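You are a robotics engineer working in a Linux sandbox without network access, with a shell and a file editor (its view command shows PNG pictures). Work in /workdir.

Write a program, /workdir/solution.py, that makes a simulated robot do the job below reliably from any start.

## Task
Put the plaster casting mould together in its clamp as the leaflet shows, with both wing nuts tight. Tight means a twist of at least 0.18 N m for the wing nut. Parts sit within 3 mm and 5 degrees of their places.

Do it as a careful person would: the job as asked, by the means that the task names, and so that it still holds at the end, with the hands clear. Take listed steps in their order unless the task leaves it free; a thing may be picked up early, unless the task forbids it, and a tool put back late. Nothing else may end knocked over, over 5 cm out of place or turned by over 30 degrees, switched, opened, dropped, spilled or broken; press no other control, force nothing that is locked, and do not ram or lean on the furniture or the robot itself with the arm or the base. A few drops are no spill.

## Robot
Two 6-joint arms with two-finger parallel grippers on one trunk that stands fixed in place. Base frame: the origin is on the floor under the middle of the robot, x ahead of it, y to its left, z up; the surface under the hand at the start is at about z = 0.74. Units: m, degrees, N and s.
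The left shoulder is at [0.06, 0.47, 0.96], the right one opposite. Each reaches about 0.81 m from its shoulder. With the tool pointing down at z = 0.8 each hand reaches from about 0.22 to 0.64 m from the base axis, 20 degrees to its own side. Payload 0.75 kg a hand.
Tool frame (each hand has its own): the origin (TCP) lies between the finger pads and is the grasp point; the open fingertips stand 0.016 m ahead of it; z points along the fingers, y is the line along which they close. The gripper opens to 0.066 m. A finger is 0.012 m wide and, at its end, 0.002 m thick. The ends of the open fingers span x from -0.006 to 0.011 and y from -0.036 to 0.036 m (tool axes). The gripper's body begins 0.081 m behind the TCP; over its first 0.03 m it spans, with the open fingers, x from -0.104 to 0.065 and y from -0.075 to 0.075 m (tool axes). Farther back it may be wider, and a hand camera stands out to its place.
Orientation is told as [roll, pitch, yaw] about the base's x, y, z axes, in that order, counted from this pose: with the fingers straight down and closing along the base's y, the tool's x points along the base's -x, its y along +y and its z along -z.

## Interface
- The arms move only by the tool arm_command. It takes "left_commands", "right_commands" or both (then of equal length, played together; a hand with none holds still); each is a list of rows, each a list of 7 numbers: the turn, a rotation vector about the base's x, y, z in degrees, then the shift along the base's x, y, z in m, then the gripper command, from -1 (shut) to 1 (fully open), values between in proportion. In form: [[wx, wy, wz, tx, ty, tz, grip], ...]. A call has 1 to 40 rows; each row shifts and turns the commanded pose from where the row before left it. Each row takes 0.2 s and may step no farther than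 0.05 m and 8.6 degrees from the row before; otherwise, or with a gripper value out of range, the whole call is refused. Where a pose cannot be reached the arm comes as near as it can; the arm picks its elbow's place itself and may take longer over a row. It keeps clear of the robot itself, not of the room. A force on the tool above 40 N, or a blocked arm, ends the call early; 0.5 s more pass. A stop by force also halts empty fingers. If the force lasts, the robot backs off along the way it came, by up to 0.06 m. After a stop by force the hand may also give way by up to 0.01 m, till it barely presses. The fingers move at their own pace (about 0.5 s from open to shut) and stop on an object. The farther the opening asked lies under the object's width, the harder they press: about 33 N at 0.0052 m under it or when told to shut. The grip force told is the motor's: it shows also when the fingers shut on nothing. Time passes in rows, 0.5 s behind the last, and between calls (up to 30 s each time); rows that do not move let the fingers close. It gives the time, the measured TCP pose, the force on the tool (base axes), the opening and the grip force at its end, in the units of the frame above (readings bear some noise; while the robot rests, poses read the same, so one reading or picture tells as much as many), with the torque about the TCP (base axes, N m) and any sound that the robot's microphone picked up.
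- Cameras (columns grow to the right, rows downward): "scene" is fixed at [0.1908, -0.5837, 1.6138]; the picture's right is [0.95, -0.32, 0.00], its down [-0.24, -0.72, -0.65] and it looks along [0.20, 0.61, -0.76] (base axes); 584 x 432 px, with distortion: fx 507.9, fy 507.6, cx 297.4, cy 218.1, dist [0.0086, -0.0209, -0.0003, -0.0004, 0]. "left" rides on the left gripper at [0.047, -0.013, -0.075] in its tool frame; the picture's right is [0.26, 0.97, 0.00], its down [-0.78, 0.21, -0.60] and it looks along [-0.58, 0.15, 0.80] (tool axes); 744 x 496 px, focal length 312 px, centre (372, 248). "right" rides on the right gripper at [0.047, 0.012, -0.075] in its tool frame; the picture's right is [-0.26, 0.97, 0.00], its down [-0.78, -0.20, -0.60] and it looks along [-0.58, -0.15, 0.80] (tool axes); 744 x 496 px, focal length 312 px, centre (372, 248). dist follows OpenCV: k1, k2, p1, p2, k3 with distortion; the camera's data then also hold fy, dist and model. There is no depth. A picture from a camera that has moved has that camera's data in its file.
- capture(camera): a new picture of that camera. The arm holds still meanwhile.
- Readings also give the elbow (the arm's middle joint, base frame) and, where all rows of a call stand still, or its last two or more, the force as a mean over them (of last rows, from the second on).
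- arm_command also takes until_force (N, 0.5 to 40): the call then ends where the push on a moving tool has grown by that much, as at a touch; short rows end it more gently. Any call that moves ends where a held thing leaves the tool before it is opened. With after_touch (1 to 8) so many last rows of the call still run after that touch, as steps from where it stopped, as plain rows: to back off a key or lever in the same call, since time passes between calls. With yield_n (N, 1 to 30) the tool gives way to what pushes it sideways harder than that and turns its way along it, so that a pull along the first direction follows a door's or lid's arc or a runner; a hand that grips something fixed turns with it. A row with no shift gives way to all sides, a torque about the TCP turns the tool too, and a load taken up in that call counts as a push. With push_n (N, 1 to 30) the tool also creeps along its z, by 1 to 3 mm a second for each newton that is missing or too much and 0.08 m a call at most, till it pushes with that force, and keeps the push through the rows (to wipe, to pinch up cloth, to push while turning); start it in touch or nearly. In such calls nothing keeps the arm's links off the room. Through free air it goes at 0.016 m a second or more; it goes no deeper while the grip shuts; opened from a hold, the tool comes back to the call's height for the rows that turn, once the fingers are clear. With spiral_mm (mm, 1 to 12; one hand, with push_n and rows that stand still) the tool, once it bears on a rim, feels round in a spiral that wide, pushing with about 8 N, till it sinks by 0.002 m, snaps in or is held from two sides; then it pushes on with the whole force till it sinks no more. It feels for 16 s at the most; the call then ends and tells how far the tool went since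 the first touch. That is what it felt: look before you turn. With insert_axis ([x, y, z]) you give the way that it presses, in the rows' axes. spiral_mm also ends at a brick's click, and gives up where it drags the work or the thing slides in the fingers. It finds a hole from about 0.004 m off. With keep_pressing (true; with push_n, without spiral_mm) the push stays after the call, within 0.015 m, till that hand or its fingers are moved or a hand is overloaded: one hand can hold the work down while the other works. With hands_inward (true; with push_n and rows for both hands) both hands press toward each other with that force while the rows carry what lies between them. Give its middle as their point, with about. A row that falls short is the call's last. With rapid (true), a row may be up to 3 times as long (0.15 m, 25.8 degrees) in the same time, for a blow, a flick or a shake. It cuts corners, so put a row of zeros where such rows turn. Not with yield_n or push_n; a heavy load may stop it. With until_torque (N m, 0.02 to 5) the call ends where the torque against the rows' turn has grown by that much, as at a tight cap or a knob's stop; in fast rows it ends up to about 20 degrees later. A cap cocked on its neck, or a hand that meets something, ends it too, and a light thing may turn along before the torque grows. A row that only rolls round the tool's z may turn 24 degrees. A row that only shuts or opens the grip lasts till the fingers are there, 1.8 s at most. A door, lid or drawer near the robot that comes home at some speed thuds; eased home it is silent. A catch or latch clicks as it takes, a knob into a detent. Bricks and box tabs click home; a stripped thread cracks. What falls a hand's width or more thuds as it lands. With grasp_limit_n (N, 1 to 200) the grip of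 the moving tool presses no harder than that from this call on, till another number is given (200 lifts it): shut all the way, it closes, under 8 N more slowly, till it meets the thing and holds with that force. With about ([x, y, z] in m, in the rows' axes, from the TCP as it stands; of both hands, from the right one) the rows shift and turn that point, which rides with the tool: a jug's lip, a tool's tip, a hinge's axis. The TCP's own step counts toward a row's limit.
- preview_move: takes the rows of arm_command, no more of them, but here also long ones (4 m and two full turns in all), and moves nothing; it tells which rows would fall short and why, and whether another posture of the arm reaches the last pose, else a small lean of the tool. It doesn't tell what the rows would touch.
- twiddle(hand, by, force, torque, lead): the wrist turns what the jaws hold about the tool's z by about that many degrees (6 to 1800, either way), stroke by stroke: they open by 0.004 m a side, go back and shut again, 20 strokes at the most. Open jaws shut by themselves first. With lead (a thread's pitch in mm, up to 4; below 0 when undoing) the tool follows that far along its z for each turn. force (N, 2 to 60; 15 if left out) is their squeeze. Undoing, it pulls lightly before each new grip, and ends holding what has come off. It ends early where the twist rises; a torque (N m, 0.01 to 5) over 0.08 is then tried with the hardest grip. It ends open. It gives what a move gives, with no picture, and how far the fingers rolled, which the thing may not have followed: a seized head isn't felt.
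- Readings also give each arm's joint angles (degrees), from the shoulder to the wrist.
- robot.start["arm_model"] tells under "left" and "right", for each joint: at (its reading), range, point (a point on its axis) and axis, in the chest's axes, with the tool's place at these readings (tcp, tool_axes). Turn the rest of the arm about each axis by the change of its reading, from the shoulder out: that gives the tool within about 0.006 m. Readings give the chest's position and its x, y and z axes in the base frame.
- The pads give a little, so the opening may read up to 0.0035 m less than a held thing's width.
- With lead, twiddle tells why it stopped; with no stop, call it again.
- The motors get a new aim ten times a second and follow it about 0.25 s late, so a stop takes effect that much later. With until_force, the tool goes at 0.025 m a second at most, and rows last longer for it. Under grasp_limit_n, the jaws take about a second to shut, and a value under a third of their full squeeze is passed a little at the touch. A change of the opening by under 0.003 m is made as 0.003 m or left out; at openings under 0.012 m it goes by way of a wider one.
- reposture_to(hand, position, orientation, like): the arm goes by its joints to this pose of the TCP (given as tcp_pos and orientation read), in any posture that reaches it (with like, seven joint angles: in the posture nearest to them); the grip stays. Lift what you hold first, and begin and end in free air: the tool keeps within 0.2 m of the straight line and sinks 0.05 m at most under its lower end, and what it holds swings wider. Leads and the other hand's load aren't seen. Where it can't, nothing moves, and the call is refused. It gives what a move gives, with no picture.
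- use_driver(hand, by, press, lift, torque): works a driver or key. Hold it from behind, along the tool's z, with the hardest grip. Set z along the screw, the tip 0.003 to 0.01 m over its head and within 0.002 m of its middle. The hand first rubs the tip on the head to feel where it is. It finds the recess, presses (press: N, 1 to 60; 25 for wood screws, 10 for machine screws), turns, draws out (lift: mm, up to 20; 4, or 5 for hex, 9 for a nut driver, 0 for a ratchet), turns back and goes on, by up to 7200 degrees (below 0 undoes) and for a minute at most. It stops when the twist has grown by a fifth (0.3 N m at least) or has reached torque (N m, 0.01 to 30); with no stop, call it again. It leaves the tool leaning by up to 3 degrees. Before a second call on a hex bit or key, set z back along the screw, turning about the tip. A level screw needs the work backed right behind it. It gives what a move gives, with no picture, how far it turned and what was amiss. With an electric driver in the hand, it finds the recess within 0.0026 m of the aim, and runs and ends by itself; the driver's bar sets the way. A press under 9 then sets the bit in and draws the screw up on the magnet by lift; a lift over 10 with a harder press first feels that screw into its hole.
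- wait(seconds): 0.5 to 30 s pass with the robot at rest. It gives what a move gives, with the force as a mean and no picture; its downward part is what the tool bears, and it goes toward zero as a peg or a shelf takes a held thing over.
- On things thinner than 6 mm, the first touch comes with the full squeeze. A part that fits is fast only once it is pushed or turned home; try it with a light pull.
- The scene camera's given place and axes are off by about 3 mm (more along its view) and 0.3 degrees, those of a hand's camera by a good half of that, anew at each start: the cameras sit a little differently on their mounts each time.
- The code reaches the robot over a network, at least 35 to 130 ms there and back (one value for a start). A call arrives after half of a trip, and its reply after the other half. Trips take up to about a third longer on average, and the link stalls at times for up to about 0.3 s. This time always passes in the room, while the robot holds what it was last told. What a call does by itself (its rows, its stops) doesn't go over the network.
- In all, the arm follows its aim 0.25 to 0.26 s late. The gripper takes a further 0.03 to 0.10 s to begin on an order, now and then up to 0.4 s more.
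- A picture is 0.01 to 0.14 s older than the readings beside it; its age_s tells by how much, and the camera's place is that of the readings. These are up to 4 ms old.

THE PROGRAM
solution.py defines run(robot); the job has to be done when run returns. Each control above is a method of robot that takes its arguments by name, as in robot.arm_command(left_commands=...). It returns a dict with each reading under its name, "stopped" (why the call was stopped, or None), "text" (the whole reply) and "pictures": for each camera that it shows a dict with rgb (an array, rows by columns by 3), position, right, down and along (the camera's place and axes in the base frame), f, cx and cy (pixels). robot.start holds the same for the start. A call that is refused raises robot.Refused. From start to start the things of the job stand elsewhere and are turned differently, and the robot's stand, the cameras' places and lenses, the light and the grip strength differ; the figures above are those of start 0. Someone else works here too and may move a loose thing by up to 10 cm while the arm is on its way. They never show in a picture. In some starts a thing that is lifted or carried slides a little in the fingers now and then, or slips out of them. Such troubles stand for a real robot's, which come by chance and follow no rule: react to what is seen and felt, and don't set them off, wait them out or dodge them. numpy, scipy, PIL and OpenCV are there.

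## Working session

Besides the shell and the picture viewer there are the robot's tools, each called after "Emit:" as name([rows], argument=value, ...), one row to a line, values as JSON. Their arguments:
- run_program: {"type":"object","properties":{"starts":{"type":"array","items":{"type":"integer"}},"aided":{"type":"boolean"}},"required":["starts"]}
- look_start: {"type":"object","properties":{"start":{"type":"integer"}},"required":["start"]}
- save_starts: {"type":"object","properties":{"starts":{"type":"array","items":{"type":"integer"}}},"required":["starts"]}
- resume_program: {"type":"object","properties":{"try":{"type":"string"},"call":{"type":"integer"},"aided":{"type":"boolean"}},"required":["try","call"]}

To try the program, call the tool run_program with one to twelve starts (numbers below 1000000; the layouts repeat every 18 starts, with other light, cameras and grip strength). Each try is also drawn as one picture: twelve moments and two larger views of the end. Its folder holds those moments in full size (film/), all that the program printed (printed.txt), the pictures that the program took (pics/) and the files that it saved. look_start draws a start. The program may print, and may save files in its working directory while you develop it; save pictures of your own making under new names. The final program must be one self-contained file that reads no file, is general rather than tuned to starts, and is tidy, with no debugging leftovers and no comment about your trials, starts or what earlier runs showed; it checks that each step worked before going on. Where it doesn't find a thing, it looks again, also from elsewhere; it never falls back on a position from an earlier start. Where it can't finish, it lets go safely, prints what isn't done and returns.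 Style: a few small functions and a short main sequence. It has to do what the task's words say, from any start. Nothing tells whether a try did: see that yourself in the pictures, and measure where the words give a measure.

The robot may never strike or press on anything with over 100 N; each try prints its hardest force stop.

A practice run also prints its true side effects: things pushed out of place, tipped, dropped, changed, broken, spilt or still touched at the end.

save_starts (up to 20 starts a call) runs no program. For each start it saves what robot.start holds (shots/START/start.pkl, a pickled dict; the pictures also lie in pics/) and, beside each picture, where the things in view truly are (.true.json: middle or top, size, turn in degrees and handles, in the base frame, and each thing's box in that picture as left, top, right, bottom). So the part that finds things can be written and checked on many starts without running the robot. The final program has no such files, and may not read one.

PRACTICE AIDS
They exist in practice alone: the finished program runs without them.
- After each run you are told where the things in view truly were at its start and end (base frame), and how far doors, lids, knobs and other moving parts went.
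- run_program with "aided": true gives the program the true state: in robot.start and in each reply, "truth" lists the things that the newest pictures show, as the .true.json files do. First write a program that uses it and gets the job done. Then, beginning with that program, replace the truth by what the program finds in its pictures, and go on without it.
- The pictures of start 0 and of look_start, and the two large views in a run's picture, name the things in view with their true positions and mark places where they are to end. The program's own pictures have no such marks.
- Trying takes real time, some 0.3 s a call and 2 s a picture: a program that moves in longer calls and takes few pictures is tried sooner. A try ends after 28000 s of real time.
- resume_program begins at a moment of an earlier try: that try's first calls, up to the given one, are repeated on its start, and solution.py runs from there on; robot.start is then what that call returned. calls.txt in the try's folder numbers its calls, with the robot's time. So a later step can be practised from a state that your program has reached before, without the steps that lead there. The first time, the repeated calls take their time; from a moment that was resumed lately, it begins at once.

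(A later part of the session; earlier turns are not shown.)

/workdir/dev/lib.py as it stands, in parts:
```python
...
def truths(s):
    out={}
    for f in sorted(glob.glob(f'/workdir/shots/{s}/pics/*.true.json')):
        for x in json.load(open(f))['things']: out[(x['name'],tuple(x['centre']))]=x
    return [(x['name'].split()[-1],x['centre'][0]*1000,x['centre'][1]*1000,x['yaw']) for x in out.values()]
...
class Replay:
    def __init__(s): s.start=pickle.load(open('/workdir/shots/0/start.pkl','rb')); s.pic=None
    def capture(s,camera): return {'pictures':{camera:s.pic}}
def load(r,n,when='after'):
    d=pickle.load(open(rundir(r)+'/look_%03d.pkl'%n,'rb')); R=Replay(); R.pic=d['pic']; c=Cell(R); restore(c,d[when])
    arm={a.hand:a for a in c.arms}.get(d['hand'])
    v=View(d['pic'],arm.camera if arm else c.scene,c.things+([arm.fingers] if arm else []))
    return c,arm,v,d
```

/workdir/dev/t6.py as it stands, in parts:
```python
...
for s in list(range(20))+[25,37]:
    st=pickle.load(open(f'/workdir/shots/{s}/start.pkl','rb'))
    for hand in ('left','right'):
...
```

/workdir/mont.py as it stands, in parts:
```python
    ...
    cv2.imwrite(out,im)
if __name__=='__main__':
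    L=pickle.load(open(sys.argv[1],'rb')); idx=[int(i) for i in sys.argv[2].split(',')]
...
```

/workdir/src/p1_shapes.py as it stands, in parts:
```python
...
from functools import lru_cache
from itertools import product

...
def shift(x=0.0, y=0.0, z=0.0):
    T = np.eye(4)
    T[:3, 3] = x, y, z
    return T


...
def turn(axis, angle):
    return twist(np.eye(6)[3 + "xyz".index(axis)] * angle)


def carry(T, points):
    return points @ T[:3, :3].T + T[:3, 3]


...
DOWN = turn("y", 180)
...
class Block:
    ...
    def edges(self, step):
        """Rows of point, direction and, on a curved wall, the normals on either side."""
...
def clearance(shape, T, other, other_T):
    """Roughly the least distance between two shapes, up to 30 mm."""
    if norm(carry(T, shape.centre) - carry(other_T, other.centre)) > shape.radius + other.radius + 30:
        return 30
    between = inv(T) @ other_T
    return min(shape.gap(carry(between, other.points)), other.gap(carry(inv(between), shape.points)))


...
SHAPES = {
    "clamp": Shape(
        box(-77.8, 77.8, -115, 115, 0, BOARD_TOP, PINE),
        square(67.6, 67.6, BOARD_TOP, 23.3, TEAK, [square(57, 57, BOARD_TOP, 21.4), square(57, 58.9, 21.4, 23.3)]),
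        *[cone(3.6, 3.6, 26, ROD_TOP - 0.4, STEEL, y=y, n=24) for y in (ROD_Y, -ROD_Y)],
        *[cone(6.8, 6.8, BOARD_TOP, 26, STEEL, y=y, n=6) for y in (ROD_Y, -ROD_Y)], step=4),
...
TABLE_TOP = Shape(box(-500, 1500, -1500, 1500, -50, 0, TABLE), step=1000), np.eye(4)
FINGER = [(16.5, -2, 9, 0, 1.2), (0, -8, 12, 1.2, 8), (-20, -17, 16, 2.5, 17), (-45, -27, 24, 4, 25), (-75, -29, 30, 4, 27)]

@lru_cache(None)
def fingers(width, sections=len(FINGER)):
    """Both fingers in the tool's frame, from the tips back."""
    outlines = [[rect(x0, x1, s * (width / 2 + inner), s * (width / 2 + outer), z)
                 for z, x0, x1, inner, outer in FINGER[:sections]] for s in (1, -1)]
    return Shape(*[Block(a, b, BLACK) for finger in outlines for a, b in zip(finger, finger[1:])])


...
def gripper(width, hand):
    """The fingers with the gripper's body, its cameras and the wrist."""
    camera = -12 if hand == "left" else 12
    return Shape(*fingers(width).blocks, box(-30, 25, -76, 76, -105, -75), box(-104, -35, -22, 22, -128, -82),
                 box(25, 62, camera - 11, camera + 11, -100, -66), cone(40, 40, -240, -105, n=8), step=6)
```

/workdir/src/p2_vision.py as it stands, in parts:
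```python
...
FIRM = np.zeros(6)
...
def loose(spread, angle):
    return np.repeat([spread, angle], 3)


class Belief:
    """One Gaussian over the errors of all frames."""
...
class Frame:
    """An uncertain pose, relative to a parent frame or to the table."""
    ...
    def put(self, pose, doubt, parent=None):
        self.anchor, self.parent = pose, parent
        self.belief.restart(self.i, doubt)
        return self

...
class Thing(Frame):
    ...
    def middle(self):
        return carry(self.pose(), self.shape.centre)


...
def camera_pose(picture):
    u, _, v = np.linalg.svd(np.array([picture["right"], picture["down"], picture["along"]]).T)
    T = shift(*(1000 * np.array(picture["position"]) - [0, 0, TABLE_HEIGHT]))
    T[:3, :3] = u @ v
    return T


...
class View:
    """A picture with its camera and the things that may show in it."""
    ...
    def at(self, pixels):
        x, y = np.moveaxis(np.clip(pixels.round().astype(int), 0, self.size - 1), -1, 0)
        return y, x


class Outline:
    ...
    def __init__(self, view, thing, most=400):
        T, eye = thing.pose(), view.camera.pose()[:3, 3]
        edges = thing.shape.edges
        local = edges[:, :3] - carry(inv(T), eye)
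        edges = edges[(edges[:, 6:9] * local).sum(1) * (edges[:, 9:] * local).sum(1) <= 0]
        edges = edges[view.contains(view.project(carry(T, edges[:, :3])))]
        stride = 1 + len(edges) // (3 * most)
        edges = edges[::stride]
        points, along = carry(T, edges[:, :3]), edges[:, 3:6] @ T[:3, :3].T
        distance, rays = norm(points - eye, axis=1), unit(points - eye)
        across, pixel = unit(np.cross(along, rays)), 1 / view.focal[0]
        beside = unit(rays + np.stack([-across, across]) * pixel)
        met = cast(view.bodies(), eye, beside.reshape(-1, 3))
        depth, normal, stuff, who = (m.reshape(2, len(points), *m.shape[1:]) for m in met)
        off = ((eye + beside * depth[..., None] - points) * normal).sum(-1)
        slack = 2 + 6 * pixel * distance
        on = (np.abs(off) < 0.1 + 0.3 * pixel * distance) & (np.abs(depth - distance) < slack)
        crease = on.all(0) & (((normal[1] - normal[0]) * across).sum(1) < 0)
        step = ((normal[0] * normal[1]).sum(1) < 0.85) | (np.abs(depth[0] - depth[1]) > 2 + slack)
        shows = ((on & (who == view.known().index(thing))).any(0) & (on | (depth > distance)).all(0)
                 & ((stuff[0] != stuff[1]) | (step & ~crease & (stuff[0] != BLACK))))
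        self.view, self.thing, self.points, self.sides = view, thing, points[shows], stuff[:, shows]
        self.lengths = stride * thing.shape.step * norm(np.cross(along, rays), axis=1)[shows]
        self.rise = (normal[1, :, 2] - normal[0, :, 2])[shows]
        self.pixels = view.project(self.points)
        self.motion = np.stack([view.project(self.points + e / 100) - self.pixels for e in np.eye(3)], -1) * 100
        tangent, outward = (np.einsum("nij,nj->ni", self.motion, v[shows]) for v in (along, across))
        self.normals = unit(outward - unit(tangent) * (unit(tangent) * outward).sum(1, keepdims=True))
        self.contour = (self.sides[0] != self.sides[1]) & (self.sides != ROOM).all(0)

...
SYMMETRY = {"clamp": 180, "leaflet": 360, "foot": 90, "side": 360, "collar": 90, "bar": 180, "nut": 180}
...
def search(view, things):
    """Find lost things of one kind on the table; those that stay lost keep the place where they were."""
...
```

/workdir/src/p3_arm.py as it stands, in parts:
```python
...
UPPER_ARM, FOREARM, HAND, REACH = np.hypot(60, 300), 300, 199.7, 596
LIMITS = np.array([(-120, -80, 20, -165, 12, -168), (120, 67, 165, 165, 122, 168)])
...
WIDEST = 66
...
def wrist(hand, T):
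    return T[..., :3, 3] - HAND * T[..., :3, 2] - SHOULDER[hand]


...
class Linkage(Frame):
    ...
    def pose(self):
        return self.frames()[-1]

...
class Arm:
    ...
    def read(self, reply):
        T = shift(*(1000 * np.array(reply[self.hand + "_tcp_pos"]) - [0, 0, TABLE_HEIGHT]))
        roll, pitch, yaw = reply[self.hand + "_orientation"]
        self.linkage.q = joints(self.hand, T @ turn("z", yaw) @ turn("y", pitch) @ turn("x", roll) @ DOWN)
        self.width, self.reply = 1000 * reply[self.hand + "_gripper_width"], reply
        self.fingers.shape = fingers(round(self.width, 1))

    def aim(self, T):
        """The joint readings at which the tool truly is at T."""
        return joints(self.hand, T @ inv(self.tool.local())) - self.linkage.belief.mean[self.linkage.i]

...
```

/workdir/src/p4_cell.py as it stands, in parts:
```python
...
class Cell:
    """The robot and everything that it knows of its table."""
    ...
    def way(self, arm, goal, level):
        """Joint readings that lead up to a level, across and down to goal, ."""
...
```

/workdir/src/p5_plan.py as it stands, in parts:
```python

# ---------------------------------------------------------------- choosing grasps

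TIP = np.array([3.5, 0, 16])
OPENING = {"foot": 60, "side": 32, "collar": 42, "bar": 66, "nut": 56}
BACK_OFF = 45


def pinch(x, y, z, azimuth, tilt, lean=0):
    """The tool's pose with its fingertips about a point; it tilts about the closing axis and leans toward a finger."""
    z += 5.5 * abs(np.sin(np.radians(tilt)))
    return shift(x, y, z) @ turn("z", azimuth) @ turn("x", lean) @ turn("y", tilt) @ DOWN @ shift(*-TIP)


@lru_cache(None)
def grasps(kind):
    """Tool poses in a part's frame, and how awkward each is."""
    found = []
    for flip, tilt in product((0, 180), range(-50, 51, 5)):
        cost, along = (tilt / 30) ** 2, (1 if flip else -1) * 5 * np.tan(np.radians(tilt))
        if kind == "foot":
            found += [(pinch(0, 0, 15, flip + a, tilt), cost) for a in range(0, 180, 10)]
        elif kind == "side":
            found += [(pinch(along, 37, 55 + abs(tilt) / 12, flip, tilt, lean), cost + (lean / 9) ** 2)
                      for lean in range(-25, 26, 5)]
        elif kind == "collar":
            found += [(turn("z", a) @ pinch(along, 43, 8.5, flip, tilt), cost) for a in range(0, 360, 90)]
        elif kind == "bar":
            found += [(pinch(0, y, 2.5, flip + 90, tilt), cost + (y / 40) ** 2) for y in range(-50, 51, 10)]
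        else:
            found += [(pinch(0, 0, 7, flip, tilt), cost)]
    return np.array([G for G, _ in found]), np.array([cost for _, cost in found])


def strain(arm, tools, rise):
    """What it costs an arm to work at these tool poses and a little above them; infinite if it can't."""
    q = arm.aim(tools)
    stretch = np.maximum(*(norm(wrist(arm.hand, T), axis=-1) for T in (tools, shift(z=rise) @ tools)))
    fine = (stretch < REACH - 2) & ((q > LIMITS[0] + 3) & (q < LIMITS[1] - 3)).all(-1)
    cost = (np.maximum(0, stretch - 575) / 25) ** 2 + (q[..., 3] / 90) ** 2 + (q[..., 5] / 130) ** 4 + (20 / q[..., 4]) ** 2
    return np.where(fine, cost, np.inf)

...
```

View /tmp/a.png

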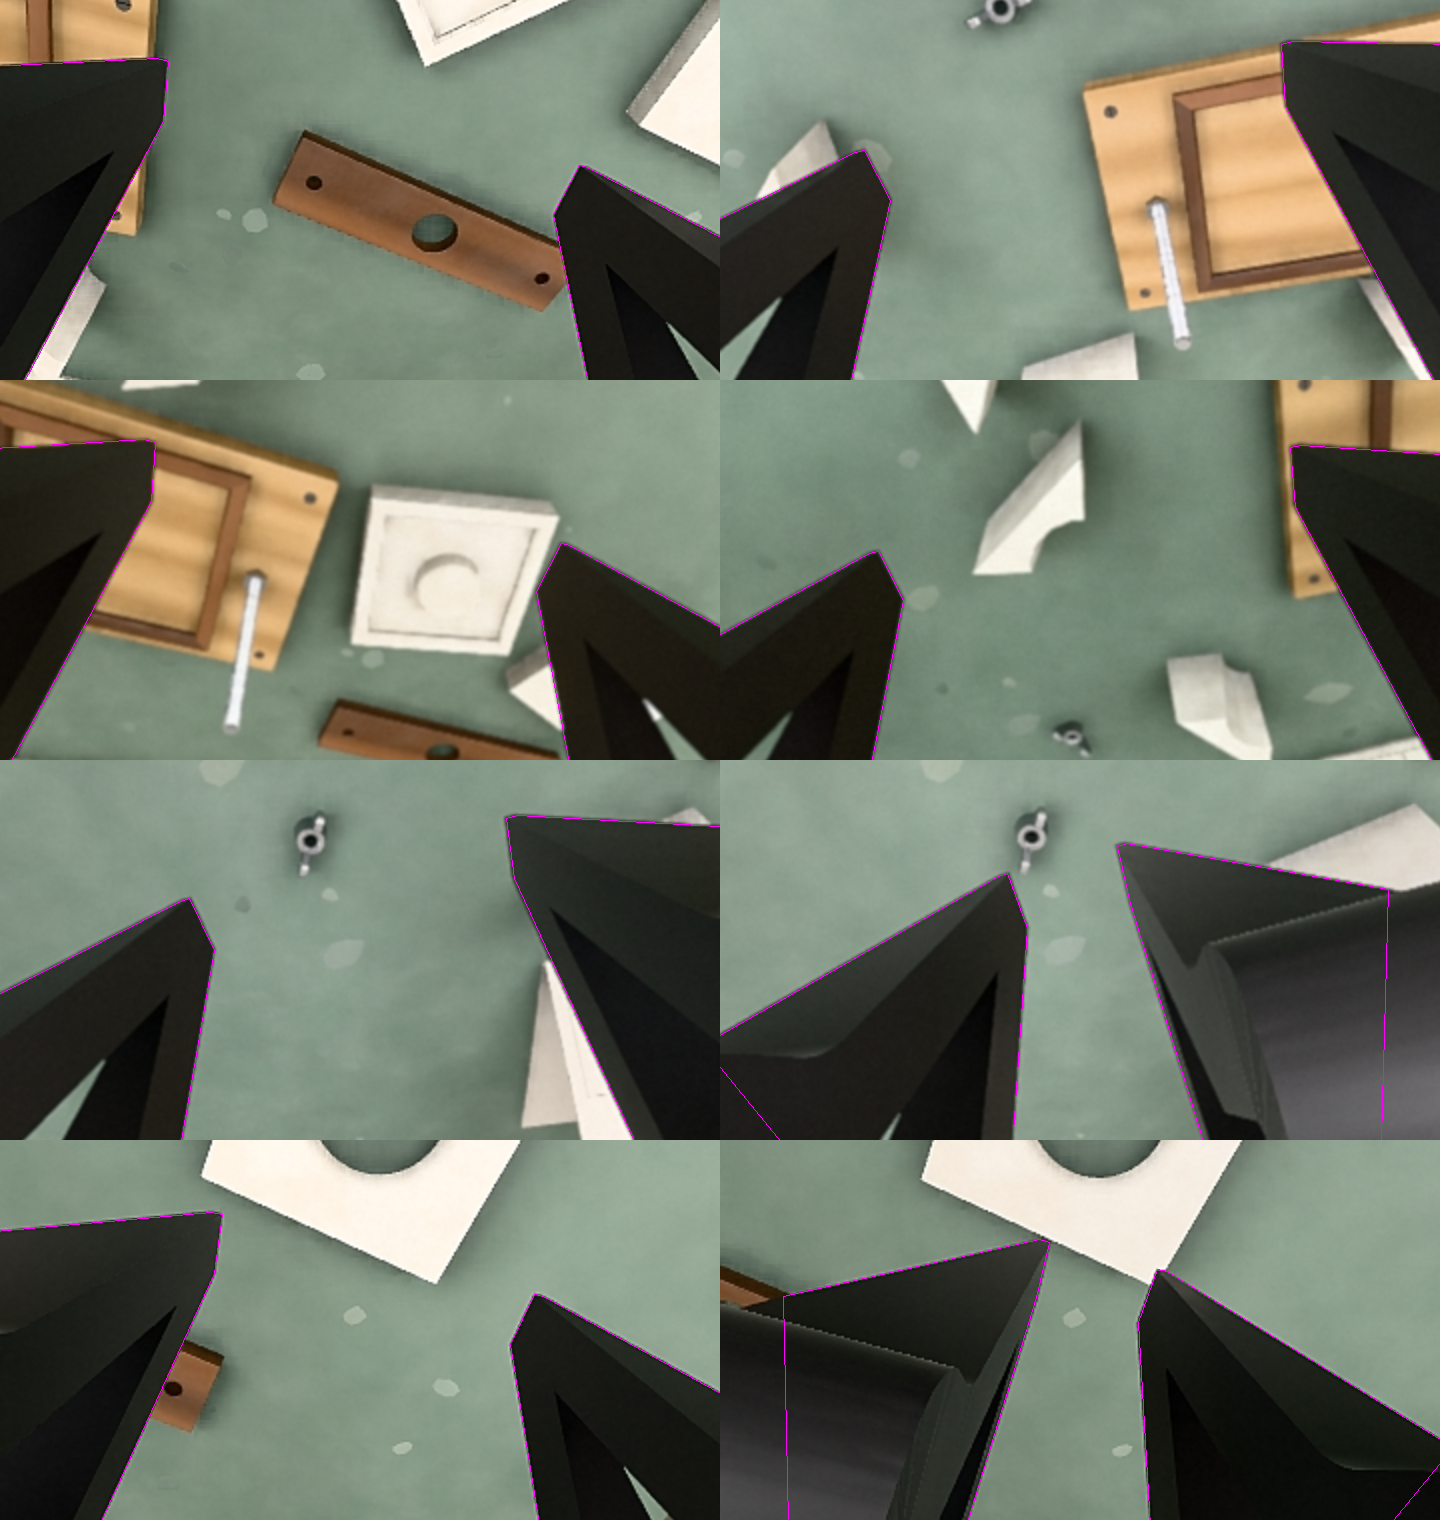

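```bash
cd /workdir; python - <<'EOF'
import re
s=open('src/p1_shapes.py').read()
s=s.replace('''FINGER = [(16.5, -2, 9, 0, 1.2), (0, -8, 12, 1.2, 8), (-20, -17, 16, 2.5, 17), (-45, -27, 24, 4, 25), (-75, -29, 30, 4, 27)]''',
'''FINGER = [(16.4, -1.6, 8.3, 0.2, 1.7), (-30, -17.7, 17.6, 4.5, 22), (-75, -29, 26.6, 8.7, 27)]''')
s=s.replace('def fingers(width, sections=len(FINGER)):','def fingers(width):').replace('FINGER[:sections]','FINGER')
open('src/p1_shapes.py','w').write(s)
s=open('src/p2_vision.py').read()
s=s.replace('''        slack = 2 + 6 * pixel * distance
        on = (np.abs(off) < 0.1 + 0.3 * pixel * distance) & (np.abs(depth - distance) < slack)
''','''        slack, curved = 2 + 6 * pixel * distance, edges[:, 6:].any(1)
        on = (np.abs(off) < 0.1 + (0.3 + 3 * curved) * pixel * distance) & (np.abs(depth - distance) < slack * (1 + 2 * curved))
''')
open('src/p2_vision.py','w').write(s)
s=open('src/p3_arm.py').read()
s=s.replace('TIP','TIP')
open('src/p5_plan.py','w').write('''

# ---------------------------------------------------------------- choosing grasps

TIP = np.array([3.4, 0, 16])
WIDTH = {"foot": 42, "side": 15, "collar": 24, "bar": 50, "nut": 38.4}
TO_TAKE, TO_LET_GO, BACK_OFF, REGRASP = 20, 12, 45, 2.5


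def opening(thing, spare):
    return min(WIDEST, round(WIDTH[thing.kind] + spare))


def pinch(x, y, z, azimuth, tilt, lean=0):
    """The tool's pose with its fingertips about a point; it tilts about the closing axis and leans toward a finger."""
    z += 5.5 * abs(np.sin(np.radians(tilt)))
    return shift(x, y, z) @ turn("z", azimuth) @ turn("x", lean) @ turn("y", tilt) @ DOWN @ shift(*-TIP)


@lru_cache(None)
def grasps(kind):
    """Tool poses in a part's frame, and how awkward each is."""
    found = []
    for flip, tilt in product((0, 180), range(-55, 56, 5)):
        cost, along = (tilt / 30) ** 2, (1 if flip else -1) * 5 * np.tan(np.radians(tilt))
        if kind == "foot":
            found += [(pinch(0, 0, 15, flip + a, tilt), cost) for a in range(0, 180, 15)]
        elif kind == "side":
            found += [(pinch(along, 37, 53 + abs(tilt) / 12, flip, tilt, lean), cost + (lean / 6) ** 2)
                      for lean in range(-30, 31, 5)]
        elif kind == "collar":
            found += [(turn("z", a) @ pinch(along, 43, 8.5, flip, tilt), cost) for a in range(0, 360, 90)]
        elif kind == "bar":
            found += [(pinch(0, y, 3, flip + 90, tilt), cost + (y / 30) ** 2) for y in range(-60, 61, 10)]
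        else:
            found += [(pinch(0, 0, 7, flip, tilt), cost)]
    found = [(G, cost) for G, cost in found
             if clearance(gripper(min(WIDEST, round(WIDTH[kind] + TO_TAKE)), "left"), G, SHAPES[kind], np.eye(4)) > 1]
    return np.array([G for G, _ in found]), np.array([cost for _, cost in found])


def strain(arm, tools, rise):
    """What it costs an arm to work at these tool poses and a little above them; infinite if it can't."""
    q = arm.aim(tools)
    stretch = np.maximum(*(norm(wrist(arm.hand, T), axis=-1) for T in (tools, shift(z=rise) @ tools)))
    fine = (stretch < REACH - 2) & ((q > LIMITS[0] + 3) & (q < LIMITS[1] - 3)).all(-1)
    cost = (np.maximum(0, stretch - 575) / 25) ** 2 + (q[..., 3] / 90) ** 2 + (q[..., 5] / 130) ** 4 + (20 / q[..., 4]) ** 2
    return np.where(fine, cost, np.inf)


def costs(cell, kind, starts, ends, rise):
    """The cost of each transfer, by arm, start, end and grasp."""
    G, awkward = grasps(kind)
    return np.array([awkward + strain(arm, np.array(starts)[:, None, None] @ G, 20)
                     + strain(arm, np.array(ends)[:, None] @ G, rise) for arm in cell.arms])


def fits(cell, arm, thing, T, spare):
    """Whether the opened hand has room at T and on its way there."""
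    hand, obstacles = gripper(opening(thing, spare), arm.hand), cell.obstacles(but=[thing]) + [TABLE_TOP]
    return all(clearance(hand, T @ shift(z=-back), *obstacle) > 6 for back in (7, BACK_OFF) for obstacle in obstacles)


def transfer(cell, thing, start, ends, rise):
    """The best way to take a part from start to one of the ends in one grasp: cost, arm, grasp and end."""
    G, table = grasps(thing.kind)[0], costs(cell, thing.kind, [start], ends, rise)[:, 0]
    for index in np.argsort(table, None)[:min(200, np.isfinite(table).sum())]:
        a, e, g = np.unravel_index(index, table.shape)
        arm = cell.arms[a]
        if fits(cell, arm, thing, ends[e] @ G[g], TO_LET_GO) and fits(cell, arm, thing, start @ G[g], TO_TAKE):
            return table[a, e, g], arm, G[g], ends[e]
    return np.inf, None, None, None


def free_spots(cell, thing):
    """Poses on the table where a part may be put down for a new grasp."""
    poses = [shift(x, y) @ turn("z", yaw) @ shift(*-thing.shape.centre[:2]) for x in range(320, 620, 55)
             for y in range(-400, 401, 50) for yaw in range(0, SYMMETRY[thing.kind], 30)]
    obstacles = cell.obstacles(but=[thing])
    return [T for T in poses if all(clearance(thing.shape, T, *obstacle) > 25 for obstacle in obstacles)
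            and carry(T, thing.shape.points)[:, 0].min() > 270]


def staging(cell, thing, ends, rise):
    """The best first transfer of two, with the cost of both."""
    spots = free_spots(cell, thing)
    there = costs(cell, thing.kind, [thing.pose()], spots, 20).min((0, 1, 3))
    onward = np.array([costs(cell, thing.kind, [spot], ends, rise).min() if np.isfinite(c) else c for spot, c in zip(spots, there)])
    best = np.inf, None, None, None
    for k in np.argsort(there + onward)[:12]:
        if there[k] + onward[k] + REGRASP < best[0]:
            cost, *move = transfer(cell, thing, thing.pose(), [spots[k]], 20)
            cost += transfer(cell, thing, spots[k], ends, rise)[0] + REGRASP
            best = min(best, (cost, *move), key=lambda way: way[0])
    return best
''')
EOF
cat > dev/t7.py <<'EOF'
from lib import *
import os
OFF={'side':180,'bar':90,'nut':90}
if not os.path.exists('/tmp/fixed.pkl'):
    out={}
    for s in range(18):
        st=pickle.load(open(f'/workdir/shots/{s}/start.pkl','rb')); pic=st['pictures']['scene']; B=Belief()
        cam=Frame(B).put(camera_pose(pic),loose(3,.3)); things=[Thing(B,k) for k in ('clamp','leaflet')]; v=View(pic,cam,things)
        for t in things: search(v,[t])
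        out[s]=[None if t.anchor is None else t.pose() for t in things]
    pickle.dump(out,open('/tmp/fixed.pkl','wb'))
FIX=pickle.load(open('/tmp/fixed.pkl','rb'))
def virtual(s):
    c=Cell(Replay())
    for t,T in zip(c.things,FIX[s]):
        if T is not None: t.put(T,FIRM); t.lost=False
    for k,x,y,a in truths(s):
        t=next(t for t in c.things if t.kind==k and t.lost); t.put(shift(x,y)@turn('z',a+OFF.get(k,0))@shift(*-t.shape.centre[:2]),FIRM); t.lost=False
    return c
def desc(G):
    z=G[:3,2]; y=G[:3,1]; return 't%.0f/l%.0f'%(np.degrees(np.arccos(-z[2])),abs(np.degrees(np.arcsin(y[2]))))
if __name__=='__main__':
  for s in map(int,sys.argv[1:]):
    c=virtual(s); C=c.clamp.pose() if c.clamp.anchor is not None else None
    if C is None: print(s,'no clamp'); continue
    out=[]; t0=time.time(); done=[]
    for kind,seat,rise in [('foot',shift(z=17.2),20)]+[('side',shift(z=29.2)@turn('z',a),32) for a in (-90,0,90,180)]+[('collar',shift(z=92.2),20),('bar',shift(z=114.2),42),('nut',shift(0,85,137.5),20),('nut',shift(0,-85,137.5),20)]:
        ends=[C@seat@turn('z',a) for a in range(0,360,15 if kind=='nut' else SYMMETRY[kind])]
        for k in range(3):
            cand=[t for t in c.things if t.kind==kind and t not in done]
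            (cost,arm,G,end),t=min(((transfer(c,t,t.pose(),ends,rise),t) for t in cand),key=lambda w:w[0][0]); final=True
            if cost>REGRASP+2:
                w,t2=min(((staging(c,t,ends,rise),t) for t in cand),key=lambda w:w[0][0])
                if w[0]<cost: (cost,arm,G,end),t,final=w,t2,False
            if arm is None: out.append(kind.upper()+'-FAIL'+str(t.middle().round())); t.put(ends[0],FIRM); done.append(t); break
            out.append('%s%s %s %.0f %s'%(kind[0],'' if final else '*',arm.hand[0],cost,desc(G))); t.put(end,FIRM)
            if final: done.append(t); break
    print(s,C[:2,3].round(),' | '.join(out),'%.0fs'%(time.time()-t0),flush=True)
EOF
cd dev; (python t7.py 0 1 2 3 4 5 6 7 8 > /tmp/o1 2>&1; ) ; python t7.py 9 10 11 12 13 14 15 16 17 >/tmp/o2 2>&1; cat /tmp/o1 /tmp/o2
```

```text
Traceback (most recent call last):
  File "/workdir/dev/t7.py", line 31, in <module>
    (cost,arm,G,end),t=min(((transfer(c,t,t.pose(),ends,rise),t) for t in cand),key=lambda w:w[0][0]); final=True
                       ~~~^^^^^^^^^^^^^^^^^^^^^^^^^^^^^^^^^^^^^^^^^^^^^^^^^^^^^^^^^^^^^^^^^^^^^^^^^^^
  File "/workdir/dev/t7.py", line 31, in <genexpr>
    (cost,arm,G,end),t=min(((transfer(c,t,t.pose(),ends,rise),t) for t in cand),key=lambda w:w[0][0]); final=True
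                             ~~~~~~~~^^^^^^^^^^^^^^^^^^^^^^^^
  File "/workdir/src/p5_plan.py", line 66, in transfer
    G, table = grasps(thing.kind)[0], costs(cell, thing.kind, [start], ends, rise)[:, 0]
                                      ~~~~~^^^^^^^^^^^^^^^^^^^^^^^^^^^^^^^^^^^^^^^
  File "/workdir/src/p5_plan.py", line 54, in costs
    return np.array([awkward + strain(arm, np.array(starts)[:, None, None] @ G, 20)
                                           ~~~~~~~~~~~~~~~~~~~~~~~~~~~~~~~~^~~
ValueError: matmul: Input operand 1 has a mismatch in its core dimension 0, with gufunc signature (n?,k),(k,m?)->(n?,m?) (size 0 is different from 4)
Traceback (most recent call last):
  File "/workdir/dev/t7.py", line 31, in <module>
    (cost,arm,G,end),t=min(((transfer(c,t,t.pose(),ends,rise),t) for t in cand),key=lambda w:w[0][0]); final=True
                       ~~~^^^^^^^^^^^^^^^^^^^^^^^^^^^^^^^^^^^^^^^^^^^^^^^^^^^^^^^^^^^^^^^^^^^^^^^^^^^
  File "/workdir/dev/t7.py", line 31, in <genexpr>
    (cost,arm,G,end),t=min(((transfer(c,t,t.pose(),ends,rise),t) for t in cand),key=lambda w:w[0][0]); final=True
                             ~~~~~~~~^^^^^^^^^^^^^^^^^^^^^^^^
  File "/workdir/src/p5_plan.py", line 66, in transfer
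    G, table = grasps(thing.kind)[0], costs(cell, thing.kind, [start], ends, rise)[:, 0]
                                      ~~~~~^^^^^^^^^^^^^^^^^^^^^^^^^^^^^^^^^^^^^^^
  File "/workdir/src/p5_plan.py", line 54, in costs
    return np.array([awkward + strain(arm, np.array(starts)[:, None, None] @ G, 20)
                                           ~~~~~~~~~~~~~~~~~~~~~~~~~~~~~~~~^~~
ValueError: matmul: Input operand 1 has a mismatch in its core dimension 0, with gufunc signature (n?,k),(k,m?)->(n?,m?) (size 0 is different from 4)
```

```bash
cd /workdir; sed -i 's/SHAPES\[kind\], np.eye(4)) > 1\]/SHAPES[kind], np.eye(4)) > -0.1]/' src/p5_plan.py; cd dev; (python t7.py 0 1 2 3 4 5 6 7 8 > /tmp/o1 2>&1; ) & python t7.py 9 10 11 12 13 14 15 16 17 >/tmp/o2 2>&1; wait; cat /tmp/o1 /tmp/o2
```

```text
0 [490.  -2.] f l 2 t15/l0 | s r 3 t30/l5 | s r 3 t40/l0 | s r 4 t14/l10 | s* l 16 t28/l20 | s r 1 t15/l0 | c l 1 t15/l0 | b l 2 t25/l0 | n r 3 t35/l0 | n r 0 t5/l0 3s
1 [582.  53.] f l 3 t35/l0 | s* r 22 t5/l0 | s l 19 t32/l25 | s l 1 t25/l0 | s l 2 t25/l5 | s* r 15 t15/l0 | s r 11 t42/l15 | c l 2 t25/l0 | b l 4 t40/l0 | n l 1 t15/l0 | n r 2 t30/l0 25s
2 [488.  -1.] f l 1 t15/l0 | s r 3 t35/l0 | s r 3 t30/l5 | s r 1 t15/l0 | s* l 6 t40/l0 | s r 1 t15/l0 | c l 1 t15/l0 | b l 2 t25/l0 | n* r 3 t0/l0 | n l 0 t5/l0 | n r 1 t5/l0 3s
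3 [537. -56.] f* l 4 t5/l0 | f r 1 t20/l0 | s r 3 t30/l5 | s r 2 t30/l0 | s r 1 t15/l0 | s r 2 t25/l0 | c* l 4 t5/l0 | c r 1 t15/l0 | BAR-FAIL[670. 225.   6.] | n r 2 t35/l0 | NUT-FAIL[ 709. -348.   10.] 1s
4 [535. 252.] f l 0 t5/l0 | s l 1 t15/l0 | s l 2 t15/l0 | s l 3 t30/l5 | s* r 3 t15/l0 | s l 0 t0/l0 | c l 0 t5/l0 | BAR-FAIL[683. 358.   6.] | n l 0 t5/l0 | NUT-FAIL[692. 111.  10.] 3s
5 [487.   1.] f l 1 t15/l0 | s r 3 t35/l0 | s l 1 t15/l0 | s r 1 t15/l0 | s* r 6 t35/l5 | s r 1 t15/l0 | c l 2 t15/l0 | b l 2 t25/l0 | n r 4 t40/l0 | n r 0 t5/l0 2s
6 [482.  -4.] f l 1 t15/l0 | s r 2 t30/l0 | s r 3 t35/l0 | s r 1 t15/l0 | s* r 32 t52/l30 | s r 1 t15/l0 | c l 1 t15/l0 | BAR-FAIL[659. 129.   6.] | n l 0 t5/l0 | n r 0 t5/l0 2s
7 [585.  92.] f l 2 t25/l0 | s* r 11 t5/l0 | s l 8 t29/l15 | s* r 4 t0/l0 | s l 1 t20/l0 | s* r 4 t5/l0 | s l 1 t20/l0 | SIDE-FAIL[527. -52.  35.] | c l 1 t20/l0 | BAR-FAIL[726. 434.   6.] | n l 1 t15/l0 | n l 4 t40/l0 29s
8 [525. -42.] f r 1 t15/l0 | s r 3 t30/l5 | s r 3 t35/l0 | s r 1 t15/l0 | s* r 12 t29/l15 | s r 1 t15/l0 | c l 3 t30/l0 | b l 4 t45/l0 | n r 3 t35/l0 | n r 1 t5/l0 2s
9 [ 481. -101.] f r 0 t5/l0 | s r 1 t10/l0 | s r 1 t10/l0 | s r 1 t10/l0 | s r 0 t5/l0 | c* l 4 t5/l0 | c r 1 t20/l0 | b* l 7 t25/l0 | b r 0 t0/l0 | n r 1 t15/l0 | n r 0 t5/l0 3s
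10 [487. 106.] f l 0 t0/l0 | s l 2 t5/l0 | s* r 3 t5/l0 | s l 0 t5/l0 | s r 4 t40/l5 | s* l 11 t51/l10 | s l 0 t10/l0 | c l 0 t5/l0 | b l 0 t5/l0 | n* r 3 t5/l0 | n l 0 t5/l0 | NUT-FAIL[590.  94.  10.] 11s
11 [487.   4.] f l 1 t15/l0 | s r 3 t30/l5 | s r 3 t35/l5 | s r 2 t10/l0 | SIDE-FAIL[631.   4.  35.] | c l 1 t15/l0 | b l 1 t25/l0 | n r 4 t40/l0 | n r 1 t5/l0 1s
12 [541. -47.] f r 3 t40/l0 | s r 5 t27/l10 | s r 3 t35/l0 | s r 1 t15/l0 | s* r 16 t40/l20 | s r 1 t15/l0 | c* l 5 t20/l0 | c r 1 t15/l0 | b* l 5 t15/l0 | b r 2 t30/l0 | n l 1 t25/l0 | n r 1 t10/l0 9s
13 [485. 103.] f l 0 t0/l0 | s l 1 t15/l0 | s* r 3 t0/l0 | s l 0 t5/l0 | s r 4 t35/l5 | s* r 6 t40/l5 | s l 0 t10/l0 | c l 0 t5/l0 | b l 1 t20/l0 | n l 2 t25/l0 | n r 1 t25/l0 7s
14 [497. 149.] f l 0 t5/l0 | s* r 3 t5/l0 | s l 0 t5/l0 | s* r 3 t5/l0 | s l 0 t5/l0 | s* r 3 t15/l0 | s l 0 t5/l0 | SIDE-FAIL[655. 121.  35.] | c l 0 t5/l0 | b l 0 t5/l0 | n l 0 t5/l0 | n l 1 t10/l0 14s
15 no clamp
16 [489. 151.] f l 0 t5/l0 | s l 0 t0/l0 | s* r 3 t5/l0 | s l 0 t5/l0 | s* r 3 t5/l0 | s l 0 t5/l0 | s* r 20 t53/l20 | s l 0 t5/l0 | c l 0 t5/l0 | b l 0 t5/l0 | n* r 4 t20/l0 | n l 0 t0/l0 | NUT-FAIL[609. -45.  10.] 10s
17 [538.  48.] f l 1 t15/l0 | s l 6 t27/l10 | s* r 3 t0/l0 | s l 1 t15/l0 | s r 4 t35/l5 | s r 6 t41/l10 | c l 1 t15/l0 | b l 2 t30/l0 | n l 1 t25/l0 | n r 2 t20/l0 14s
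```

```bash
cd /workdir; cat > src/p5_plan.py <<'EOF'


# ---------------------------------------------------------------- choosing grasps

TIP = np.array([3.4, 0, 16])
BACK_OFF, REGRASP, SHORTLIST = 45, 2.5, 40
PINCHES = {  # place of the fingertips, direction of the jaws, width between them, cost
    "foot": [(0, 0, 15, a, 42, 0) for a in range(0, 180, 15)],
    "side": [(0, 37, 53, 0, 15, 0), (0, 37, 58, 0, 15, 1.5)],
    "collar": [(0, 43, 8.5, 0, 24, 0), (0, -43, 8.5, 0, 24, 0), (43, 0, 8.5, 90, 24, 0), (-43, 0, 8.5, 90, 24, 0)],
    "bar": [(0, y, 3, 90, 50, (y / 30) ** 2) for y in range(-60, 61, 15)],
    "nut": [(0, 0, 7, 0, 38, 0)] + [(0, 0, 2.5, a, 20, 2) for a in range(60, 121, 15)],
}
SKEWS = {"foot": (0, 0), "side": (40, 20), "collar": (30, 0), "bar": (24, 0), "nut": (24, 0)}


class Grasp:
    """A pinch. The tool tilts about the jaws' line; to reach far it may slant and lean, and the part then gives way."""

    def __init__(self, pinch, flip, tilt, slant, lean):
        x, y, z, direction, self.width, cost = pinch
        self.at = shift(x, y, z + 5.5 * abs(np.sin(np.radians(tilt)))) @ turn("z", direction + flip)
        self.tilt, self.slant, self.lean = tilt, slant, lean
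        self.true_to_part = slant == 0 and abs(lean) <= 5
        self.cost = cost + (tilt / 30) ** 2 + abs(slant) / 4 + abs(lean) / 3
        self.opening = min(WIDEST, round(self.width + 20 + abs(slant) / 2 + abs(lean) / 2))
        self.pose = self.skewed(1)

    def skewed(self, share):
        return (self.at @ turn("z", share * self.slant) @ turn("x", share * self.lean) @ turn("y", self.tilt)
                @ DOWN @ shift(*-TIP))


@lru_cache(None)
def grasps(kind):
    slant, lean = SKEWS[kind]
    return [Grasp(*choice) for choice in product(PINCHES[kind], (0, 180), range(-55, 56, 5),
                                                 np.unique(np.linspace(-slant, slant, 9)), range(-lean, lean + 1, 5))]


def strain(arm, tools, rise):
    """What it costs an arm to work at these tool poses and a little above them; infinite if it can't."""
    q = arm.aim(tools)
    stretch = np.maximum(*(norm(wrist(arm.hand, T), axis=-1) for T in (tools, shift(z=rise) @ tools)))
    fine = (stretch < REACH - 2) & ((q > LIMITS[0] + 3) & (q < LIMITS[1] - 3)).all(-1)
    cost = (np.maximum(0, stretch - 575) / 20) ** 2 + (q[..., 3] / 90) ** 2 + (q[..., 5] / 130) ** 4 + (20 / q[..., 4]) ** 2
    return np.where(fine, cost, np.inf)


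def fits(cell, arm, thing, pose, grasp, opening):
    """Whether the opened hand has room about a part at that pose, and on its way there."""
    hand, T = gripper(opening, arm.hand), pose @ grasp
    return clearance(hand, T, thing.shape, pose) > -0.1 and all(
        clearance(hand, T @ shift(z=-back), *obstacle) > 5
        for obstacle in cell.obstacles(but=[thing]) + [TABLE_TOP] for back in (7, BACK_OFF))


def let_go(width):
    return min(WIDEST, round(width + 12))


def cheapest(table, allowed, count=1):
    """The indices of the lowest finite entries of a table that are allowed."""
    order = np.argsort(table, None)[:min(15 * SHORTLIST, np.isfinite(table).sum())]
    return list(islice((i for i in zip(*np.unravel_index(order, table.shape)) if allowed(*i)), count))


class Target:
    """Where a part may go: a pose, how high above it the part comes in, and the cost of what is then left to do."""

    def __init__(self, pose, rise, cost, seat=None):
        self.pose, self.rise, self.cost, self.seat = pose, rise, cost, seat


def target_costs(arm, targets, tools):
    """For each target and each of these grasps, the cost of putting the part there."""
    poses, rise = np.array([t.pose for t in targets]), max(t.rise for t in targets)
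    return strain(arm, poses[:, None] @ tools, rise) + [[t.cost] for t in targets]


def free_spots(cell, thing, seats):
    """Targets on the table from which a part can be taken to its seat with a new grasp."""
    good = [g for g in grasps(thing.kind) if g.true_to_part]
    table = np.array([target_costs(arm, seats, np.array([g.pose for g in good])) + [g.cost for g in good] for arm in cell.arms])
    endings = cheapest(table, lambda a, s, g: fits(
        cell, cell.arms[a], thing, seats[s].pose, good[g].pose, let_go(good[g].width)), SHORTLIST)
    poses = np.array([shift(x, y) @ turn("z", yaw) @ shift(*-thing.shape.centre[:2]) for x in range(320, 620, 55)
                      for y in range(-400, 401, 50) for yaw in range(0, SYMMETRY[thing.kind], 30)])
    onward = np.min([np.full(len(poses), np.inf)] + [
        table[a, s, g] + strain(cell.arms[a], poses @ good[g].pose, 20) for a, s, g in endings], 0)
    obstacles = cell.obstacles(but=[thing])
    return [Target(T, 20, REGRASP + cost) for T, cost in zip(poses, onward)
            if np.isfinite(cost) and carry(T, thing.shape.points)[:, 0].min() > 280
            and all(clearance(thing.shape, T, *obstacle) >= 30 for obstacle in obstacles)]


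def best_pick(cell, thing, targets):
    """The cheapest way to take a part to one of the targets: its cost, the arm and the grasp."""
    pose, best = thing.pose(), (np.inf, None, None)
    usable = [g for g in grasps(thing.kind) if g.true_to_part or not targets[0].seat]
    tools = np.array([g.pose for g in usable])
    for arm in cell.arms:
        taking = strain(arm, pose @ tools, 20) + [g.cost for g in usable]
        ending = target_costs(arm, targets, tools[np.isfinite(taking)]).min(0, initial=np.inf) if targets[0].seat else 0
        taking[np.isfinite(taking)] += ending
        for (g,) in cheapest(taking, lambda g: fits(cell, arm, thing, pose, tools[g], usable[g].opening), SHORTLIST):
            cost = strain(arm, pose @ tools[g], 20) + usable[g].cost
            if cost + min(t.cost for t in targets) < best[0]:
                cost += best_target(cell, arm, thing, tools[g], usable[g].width, targets)[0]
                best = min(best, (cost, arm, usable[g]), key=lambda way: way[0])
    return best


def best_target(cell, arm, thing, tool, width, targets):
    """The cheapest target for a part in this grasp, with its cost."""
    table = target_costs(arm, targets, tool[None])[:, 0]
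    for (t,) in cheapest(table, lambda t: fits(cell, arm, thing, targets[t].pose, tool, let_go(width))):
        return table[t], targets[t]
    return np.inf, None
EOF
sed -i 's/^from itertools import product/from itertools import islice, product/' src/p1_shapes.py
python - <<'EOF'
s=open('/workdir/dev/t7.py').read()
i=s.index('def desc')
s=s[:i]+'''FIX[15][0]=shift(535,100); FIX[1][0]=shift(580,40)
def desc(g): return 't%d'%abs(g.tilt)+('/s%d'%g.slant if g.slant else '')+('/l%d'%g.lean if g.lean else '')+('/hub' if g.width==20 else '')+('/hi' if g.at[2,3]>57.9 and g.cost-(g.tilt/30)**2-abs(g.slant)/4-abs(g.lean)/3>1 else '')
if __name__=='__main__':
  for s in map(int,sys.argv[1:]):
    c=virtual(s); C=c.clamp.pose()
    out=[]; t0=time.time(); done=[]
    for n,(kind,seat,rise) in enumerate([('foot',shift(z=17.2),20)]+[('side',shift(z=29.2)@turn('z',a),32) for a in (-90,0,180,90)]+[('collar',shift(z=92.2),20),('bar',shift(z=114.2),42),('nut',shift(0,85,137.5),20),('nut',shift(0,-85,137.5),20)]):
        seats=[Target(C@seat@turn('z',a),rise,0,1) for a in range(0,360,15 if kind=='nut' else SYMMETRY[kind])]
        if n==1: seats+=[Target(C@seat@shift(y=15.6)@turn('x',l)@shift(y=-15.6),rise,l/2,1) for l in (3,6,9)]
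        for k in range(3):
            cand=[t for t in c.things if t.kind==kind and t not in done]
            (cost,arm,g),t=min(((best_pick(c,t,seats),t) for t in cand),key=lambda w:w[0][0]); tg=seats
            if cost>REGRASP+2:
                for t2 in cand:
                    spots=free_spots(c,t2,seats)
                    w=best_pick(c,t2,spots) if spots else (np.inf,)
                    if w[0]<cost: (cost,arm,g),t,tg=w,t2,spots
            if arm is None: out.append(kind.upper()+'-FAIL'+str(t.middle().round())); t.put(seats[0].pose,FIRM); done.append(t); break
            end=best_target(c,arm,t,g.pose,g.width,tg)[1]
            out.append('%s%s %s %.0f %s'%(kind[0],'' if end.seat else '*',arm.hand[0],cost,desc(g))+(' L%d'%(2*end.cost) if end.seat and end.cost else '')); t.put(end.pose if not end.seat else seats[0].pose,FIRM)
            if end.seat: done.append(t); break
    print(s,C[:2,3].round(),' | '.join(out),'%.0fs'%(time.time()-t0),flush=True)
'''
open('/workdir/dev/t7.py','w').write(s)
EOF
cd dev; (python t7.py 0 1 2 3 4 5 6 7 8 > /tmp/o1 2>&1; ) & python t7.py 9 10 11 12 13 14 15 16 17 >/tmp/o2 2>&1; wait; cat /tmp/o1 /tmp/o2
```

```text
0 [490.  -2.] f l 2 t25 | s r 4 t30/l5 | s r 4 t35/l-5 | s* l 12 t25/l-20 | s r 1 t15 | SIDE-FAIL[ 619. -157.   35.] | c l 1 t15 | b l 2 t25 | n r 4 t35 | n r 1 t5 13s
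1 [580.  40.] f l 3 t35 | SIDE-FAIL[ 579. -137.   35.] | s l 4 t30/l5 | s* r 8 t5 | s l 5 t45/l-5 | SIDE-FAIL[ 323. -118.   35.] | c l 2 t30 | b l 4 t45 | n l 1 t20 | n r 2 t30 11s
2 [488.  -1.] f l 1 t15 | s r 4 t30/l5 | s r 4 t30/l5 | s r 2 t10 | s* l 9 t40/l5 | s l 2 t15 | c l 1 t15 | b l 2 t30 | n* r 3 t0 | n l 0 t10 | n r 1 t5 6s
3 [537. -56.] f* l 5 t5 | f r 2 t35 | s r 4 t30/l-5 | s r 4 t30/l-5 | s r 1 t10 | s r 1 t10 | c l 3 t40 | BAR-FAIL[670. 225.   6.] | n r 3 t35 | n r 3 t25/hub 3s
4 [535. 252.] f l 0 t5 | s l 1 t5 | s l 1 t10 | s* r 3 t0 | s l 0 t0 | s* r 5 t15/l-5 | s l 0 t0 | c l 0 t5 | BAR-FAIL[683. 358.   6.] | n l 0 t5 | NUT-FAIL[692. 111.  10.] 5s
5 [487.   1.] f l 1 t15 | s r 4 t30/l5 | s l 1 t15 | s r 2 t15 | s* r 8 t35/l-5 | s l 2 t15 | c l 2 t15 | b l 2 t25 | n r 4 t40 | n r 0 t5 4s
6 [482.  -4.] f l 1 t15 | s r 4 t25/l-5 | s r 4 t30/l-5 | s r 1 t10 | SIDE-FAIL[667. -62.  35.] | c l 1 t15 | BAR-FAIL[659. 129.   6.] | n l 0 t5 | n r 0 t5 7s
7 [585.  92.] f l 2 t20 | s* r 10 t5 | s l 7 t30/l-5 L6 | s* r 5 t5 | s l 2 t20 | s l 4 t35/l-5 | s* r 5 t5 | s l 2 t15 | c l 1 t20 | b* l 13 t35/s-18 | b l 3 t35 | n l 1 t15 | n l 4 t35 13s
8 [525. -42.] f r 1 t15 | s r 4 t30/l5 | s r 4 t30/l5 | s r 2 t15 | s* r 11 t25/l15 | s r 1 t10 | c l 2 t35 | b l 5 t45 | n r 3 t35 | n r 1 t5 3s
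9 [ 481. -101.] f r 0 t5 | s r 1 t10 | s r 1 t10 | s r 0 t5 | s r 1 t10 | c l 3 t40 | b* l 6 t20/s-6 | b r 0 t5 | n r 1 t20 | n r 0 t5 5s
10 [487. 106.] f l 0 t0 | s l 2 t5 | s* r 3 t5 | s l 0 t5 | s* r 3 t5 | s l 0 t10 | SIDE-FAIL[625.   9.  35.] | c l 0 t5 | b l 0 t5 | n* r 3 t5 | n l 0 t5 | NUT-FAIL[590.  94.  10.] 13s
11 [487.   4.] f l 1 t15 | s r 4 t30/l5 | s* r 4 t5 | s l 1 t10 | s* r 5 t10 | s r 1 t15 | SIDE-FAIL[631.   4.  35.] | c l 1 t15 | b l 2 t25 | n r 4 t40 | n r 1 t10 9s
12 [541. -47.] f r 3 t40 | s r 5 t35/l-5 | s r 5 t30/l-5 | s r 2 t20 | s* r 13 t10/l-20/hi | s r 2 t15 | c l 3 t40 | b* l 5 t15 | b r 2 t30 | n l 1 t25 | n r 1 t10 15s
13 [485. 103.] f l 0 t0 | s l 1 t10 | s* r 3 t0 | s l 0 t5 | s* r 3 t0 | s l 0 t10 | s* r 7 t40/l5 | s l 0 t5 | c l 0 t5 | b l 1 t25 | n l 2 t25 | n r 1 t25 13s
14 [497. 149.] f l 0 t5 | s* r 3 t5 | s l 0 t5 | s* r 3 t5 | s l 0 t5 | s* r 4 t10 | s l 0 t0 | s* l 18 t20/s20/l20/hi | s l 0 t5 | c l 0 t5 | b l 0 t5 | n l 0 t5 | n l 1 t10 20s
15 [535. 100.] f l 1 t10 | s* r 6 t5 | s l 3 t25/l5 | s* r 3 t0 | s l 0 t5 | s* r 5 t0 | s l 2 t20 | SIDE-FAIL[643.  17.  35.] | c l 0 t5 | b l 1 t20 | n l 4 t45 | n r 2 t35 9s
16 [489. 151.] f l 0 t5 | s l 0 t0 | s* r 3 t5 | s l 0 t5 | s* r 3 t5 | s l 0 t0 | s* r 11 t50/s10 | s l 0 t5 | c l 0 t5 | b l 0 t5 | n l 4 t30/hub | n r 4 t35/hub 8s
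17 [538.  48.] f l 1 t20 | s l 5 t35/l5 | s* r 4 t5 | s l 2 t15 | s* r 6 t0 | s l 3 t30/l-5 | s* r 6 t20 | s l 1 t15 | c l 1 t15 | b l 2 t30 | n l 1 t25 | n r 2 t25 9s
```

```bash
cd /workdir/dev; cat > t8.py <<'EOF'
from t7 import *
from collections import Counter
for s,x,y in ((0,619,-157),(6,667,-62),(10,625,9),(11,631,4),(15,643,17),(4,692,111),(10,590,94)):
    c=virtual(s); t=min(c.things[2:],key=lambda t:np.hypot(*(t.middle()[:2]-[x,y]))); G=grasps(t.kind); tools=np.array([g.pose for g in G])
    for arm in c.arms:
        k=strain(arm,t.pose()@tools,20)+[g.cost for g in G]; o=np.argsort(k)[:np.isfinite(k).sum()]; why=Counter(); good=[]
        for i in o[:600]:
            hand=gripper(G[i].opening,arm.hand); T=t.pose()@tools[i]
            if clearance(hand,T,t.shape,t.pose())<-0.1: why['self']+=1; continue
            bad=[u.kind for u in c.things if u is not t and u.anchor is not None and min(clearance(hand,T@shift(z=-b),u.shape,u.pose()) for b in (7,45))<=5]+(['table'] if clearance(hand,T@shift(z=-7),*TABLE_TOP)<=5 else [])
            if bad: why[bad[0]]+=1
            else: good.append('%s %.0f'%(desc(G[i]),k[i]))
        print(s,t.kind,arm.hand,len(o),dict(why),len(good),good[:4])
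EOF
python t8.py
```

```text
0 side left 0 {} 0 []
0 side right 1643 {} 600 ['t15/l-10 4', 't20/l-10 4', 't15/l10 4', 't20/l10 4']
6 side left 0 {} 0 []
6 side right 203 {'side': 58, 'clamp': 2} 143 ['t55/s-20 10', 't50/s-20/l-5 10', 't50/s-20/l5 11', 't55/s-20/hi 11']
10 side left 359 {'clamp': 201} 158 ['t45/l-5 5', 't45/l-5/hi 6', 't45/l-10 6', 't45/s-10/hi 7']
10 side right 5 {'clamp': 4} 1 ['t50/s40/l20/hi 22']
11 side left 97 {'clamp': 83} 14 ['t50/s40/hi 15', 't45/s40/l5/hi 16', 't45/s40/l10 16', 't45/s40/l-5/hi 17']
11 side right 92 {'clamp': 70, 'side': 3} 19 ['t50/s-30/hi 13', 't50/s-40 14', 't50/s-30/l-5/hi 14', 't50/s-40/hi 15']
15 side left 164 {'clamp': 151} 13 ['t50/s10/l10/hi 11', 't55/s20/l-5 11', 't50/s10/l15 11', 't55/s10/l10/hi 12']
15 side right 0 {} 0 []
4 nut left 0 {} 0 []
4 nut right 0 {} 0 []
10 nut left 169 {'clamp': 166, 'side': 2} 1 ['t25/s24 8']
10 nut right 0 {} 0 []
```

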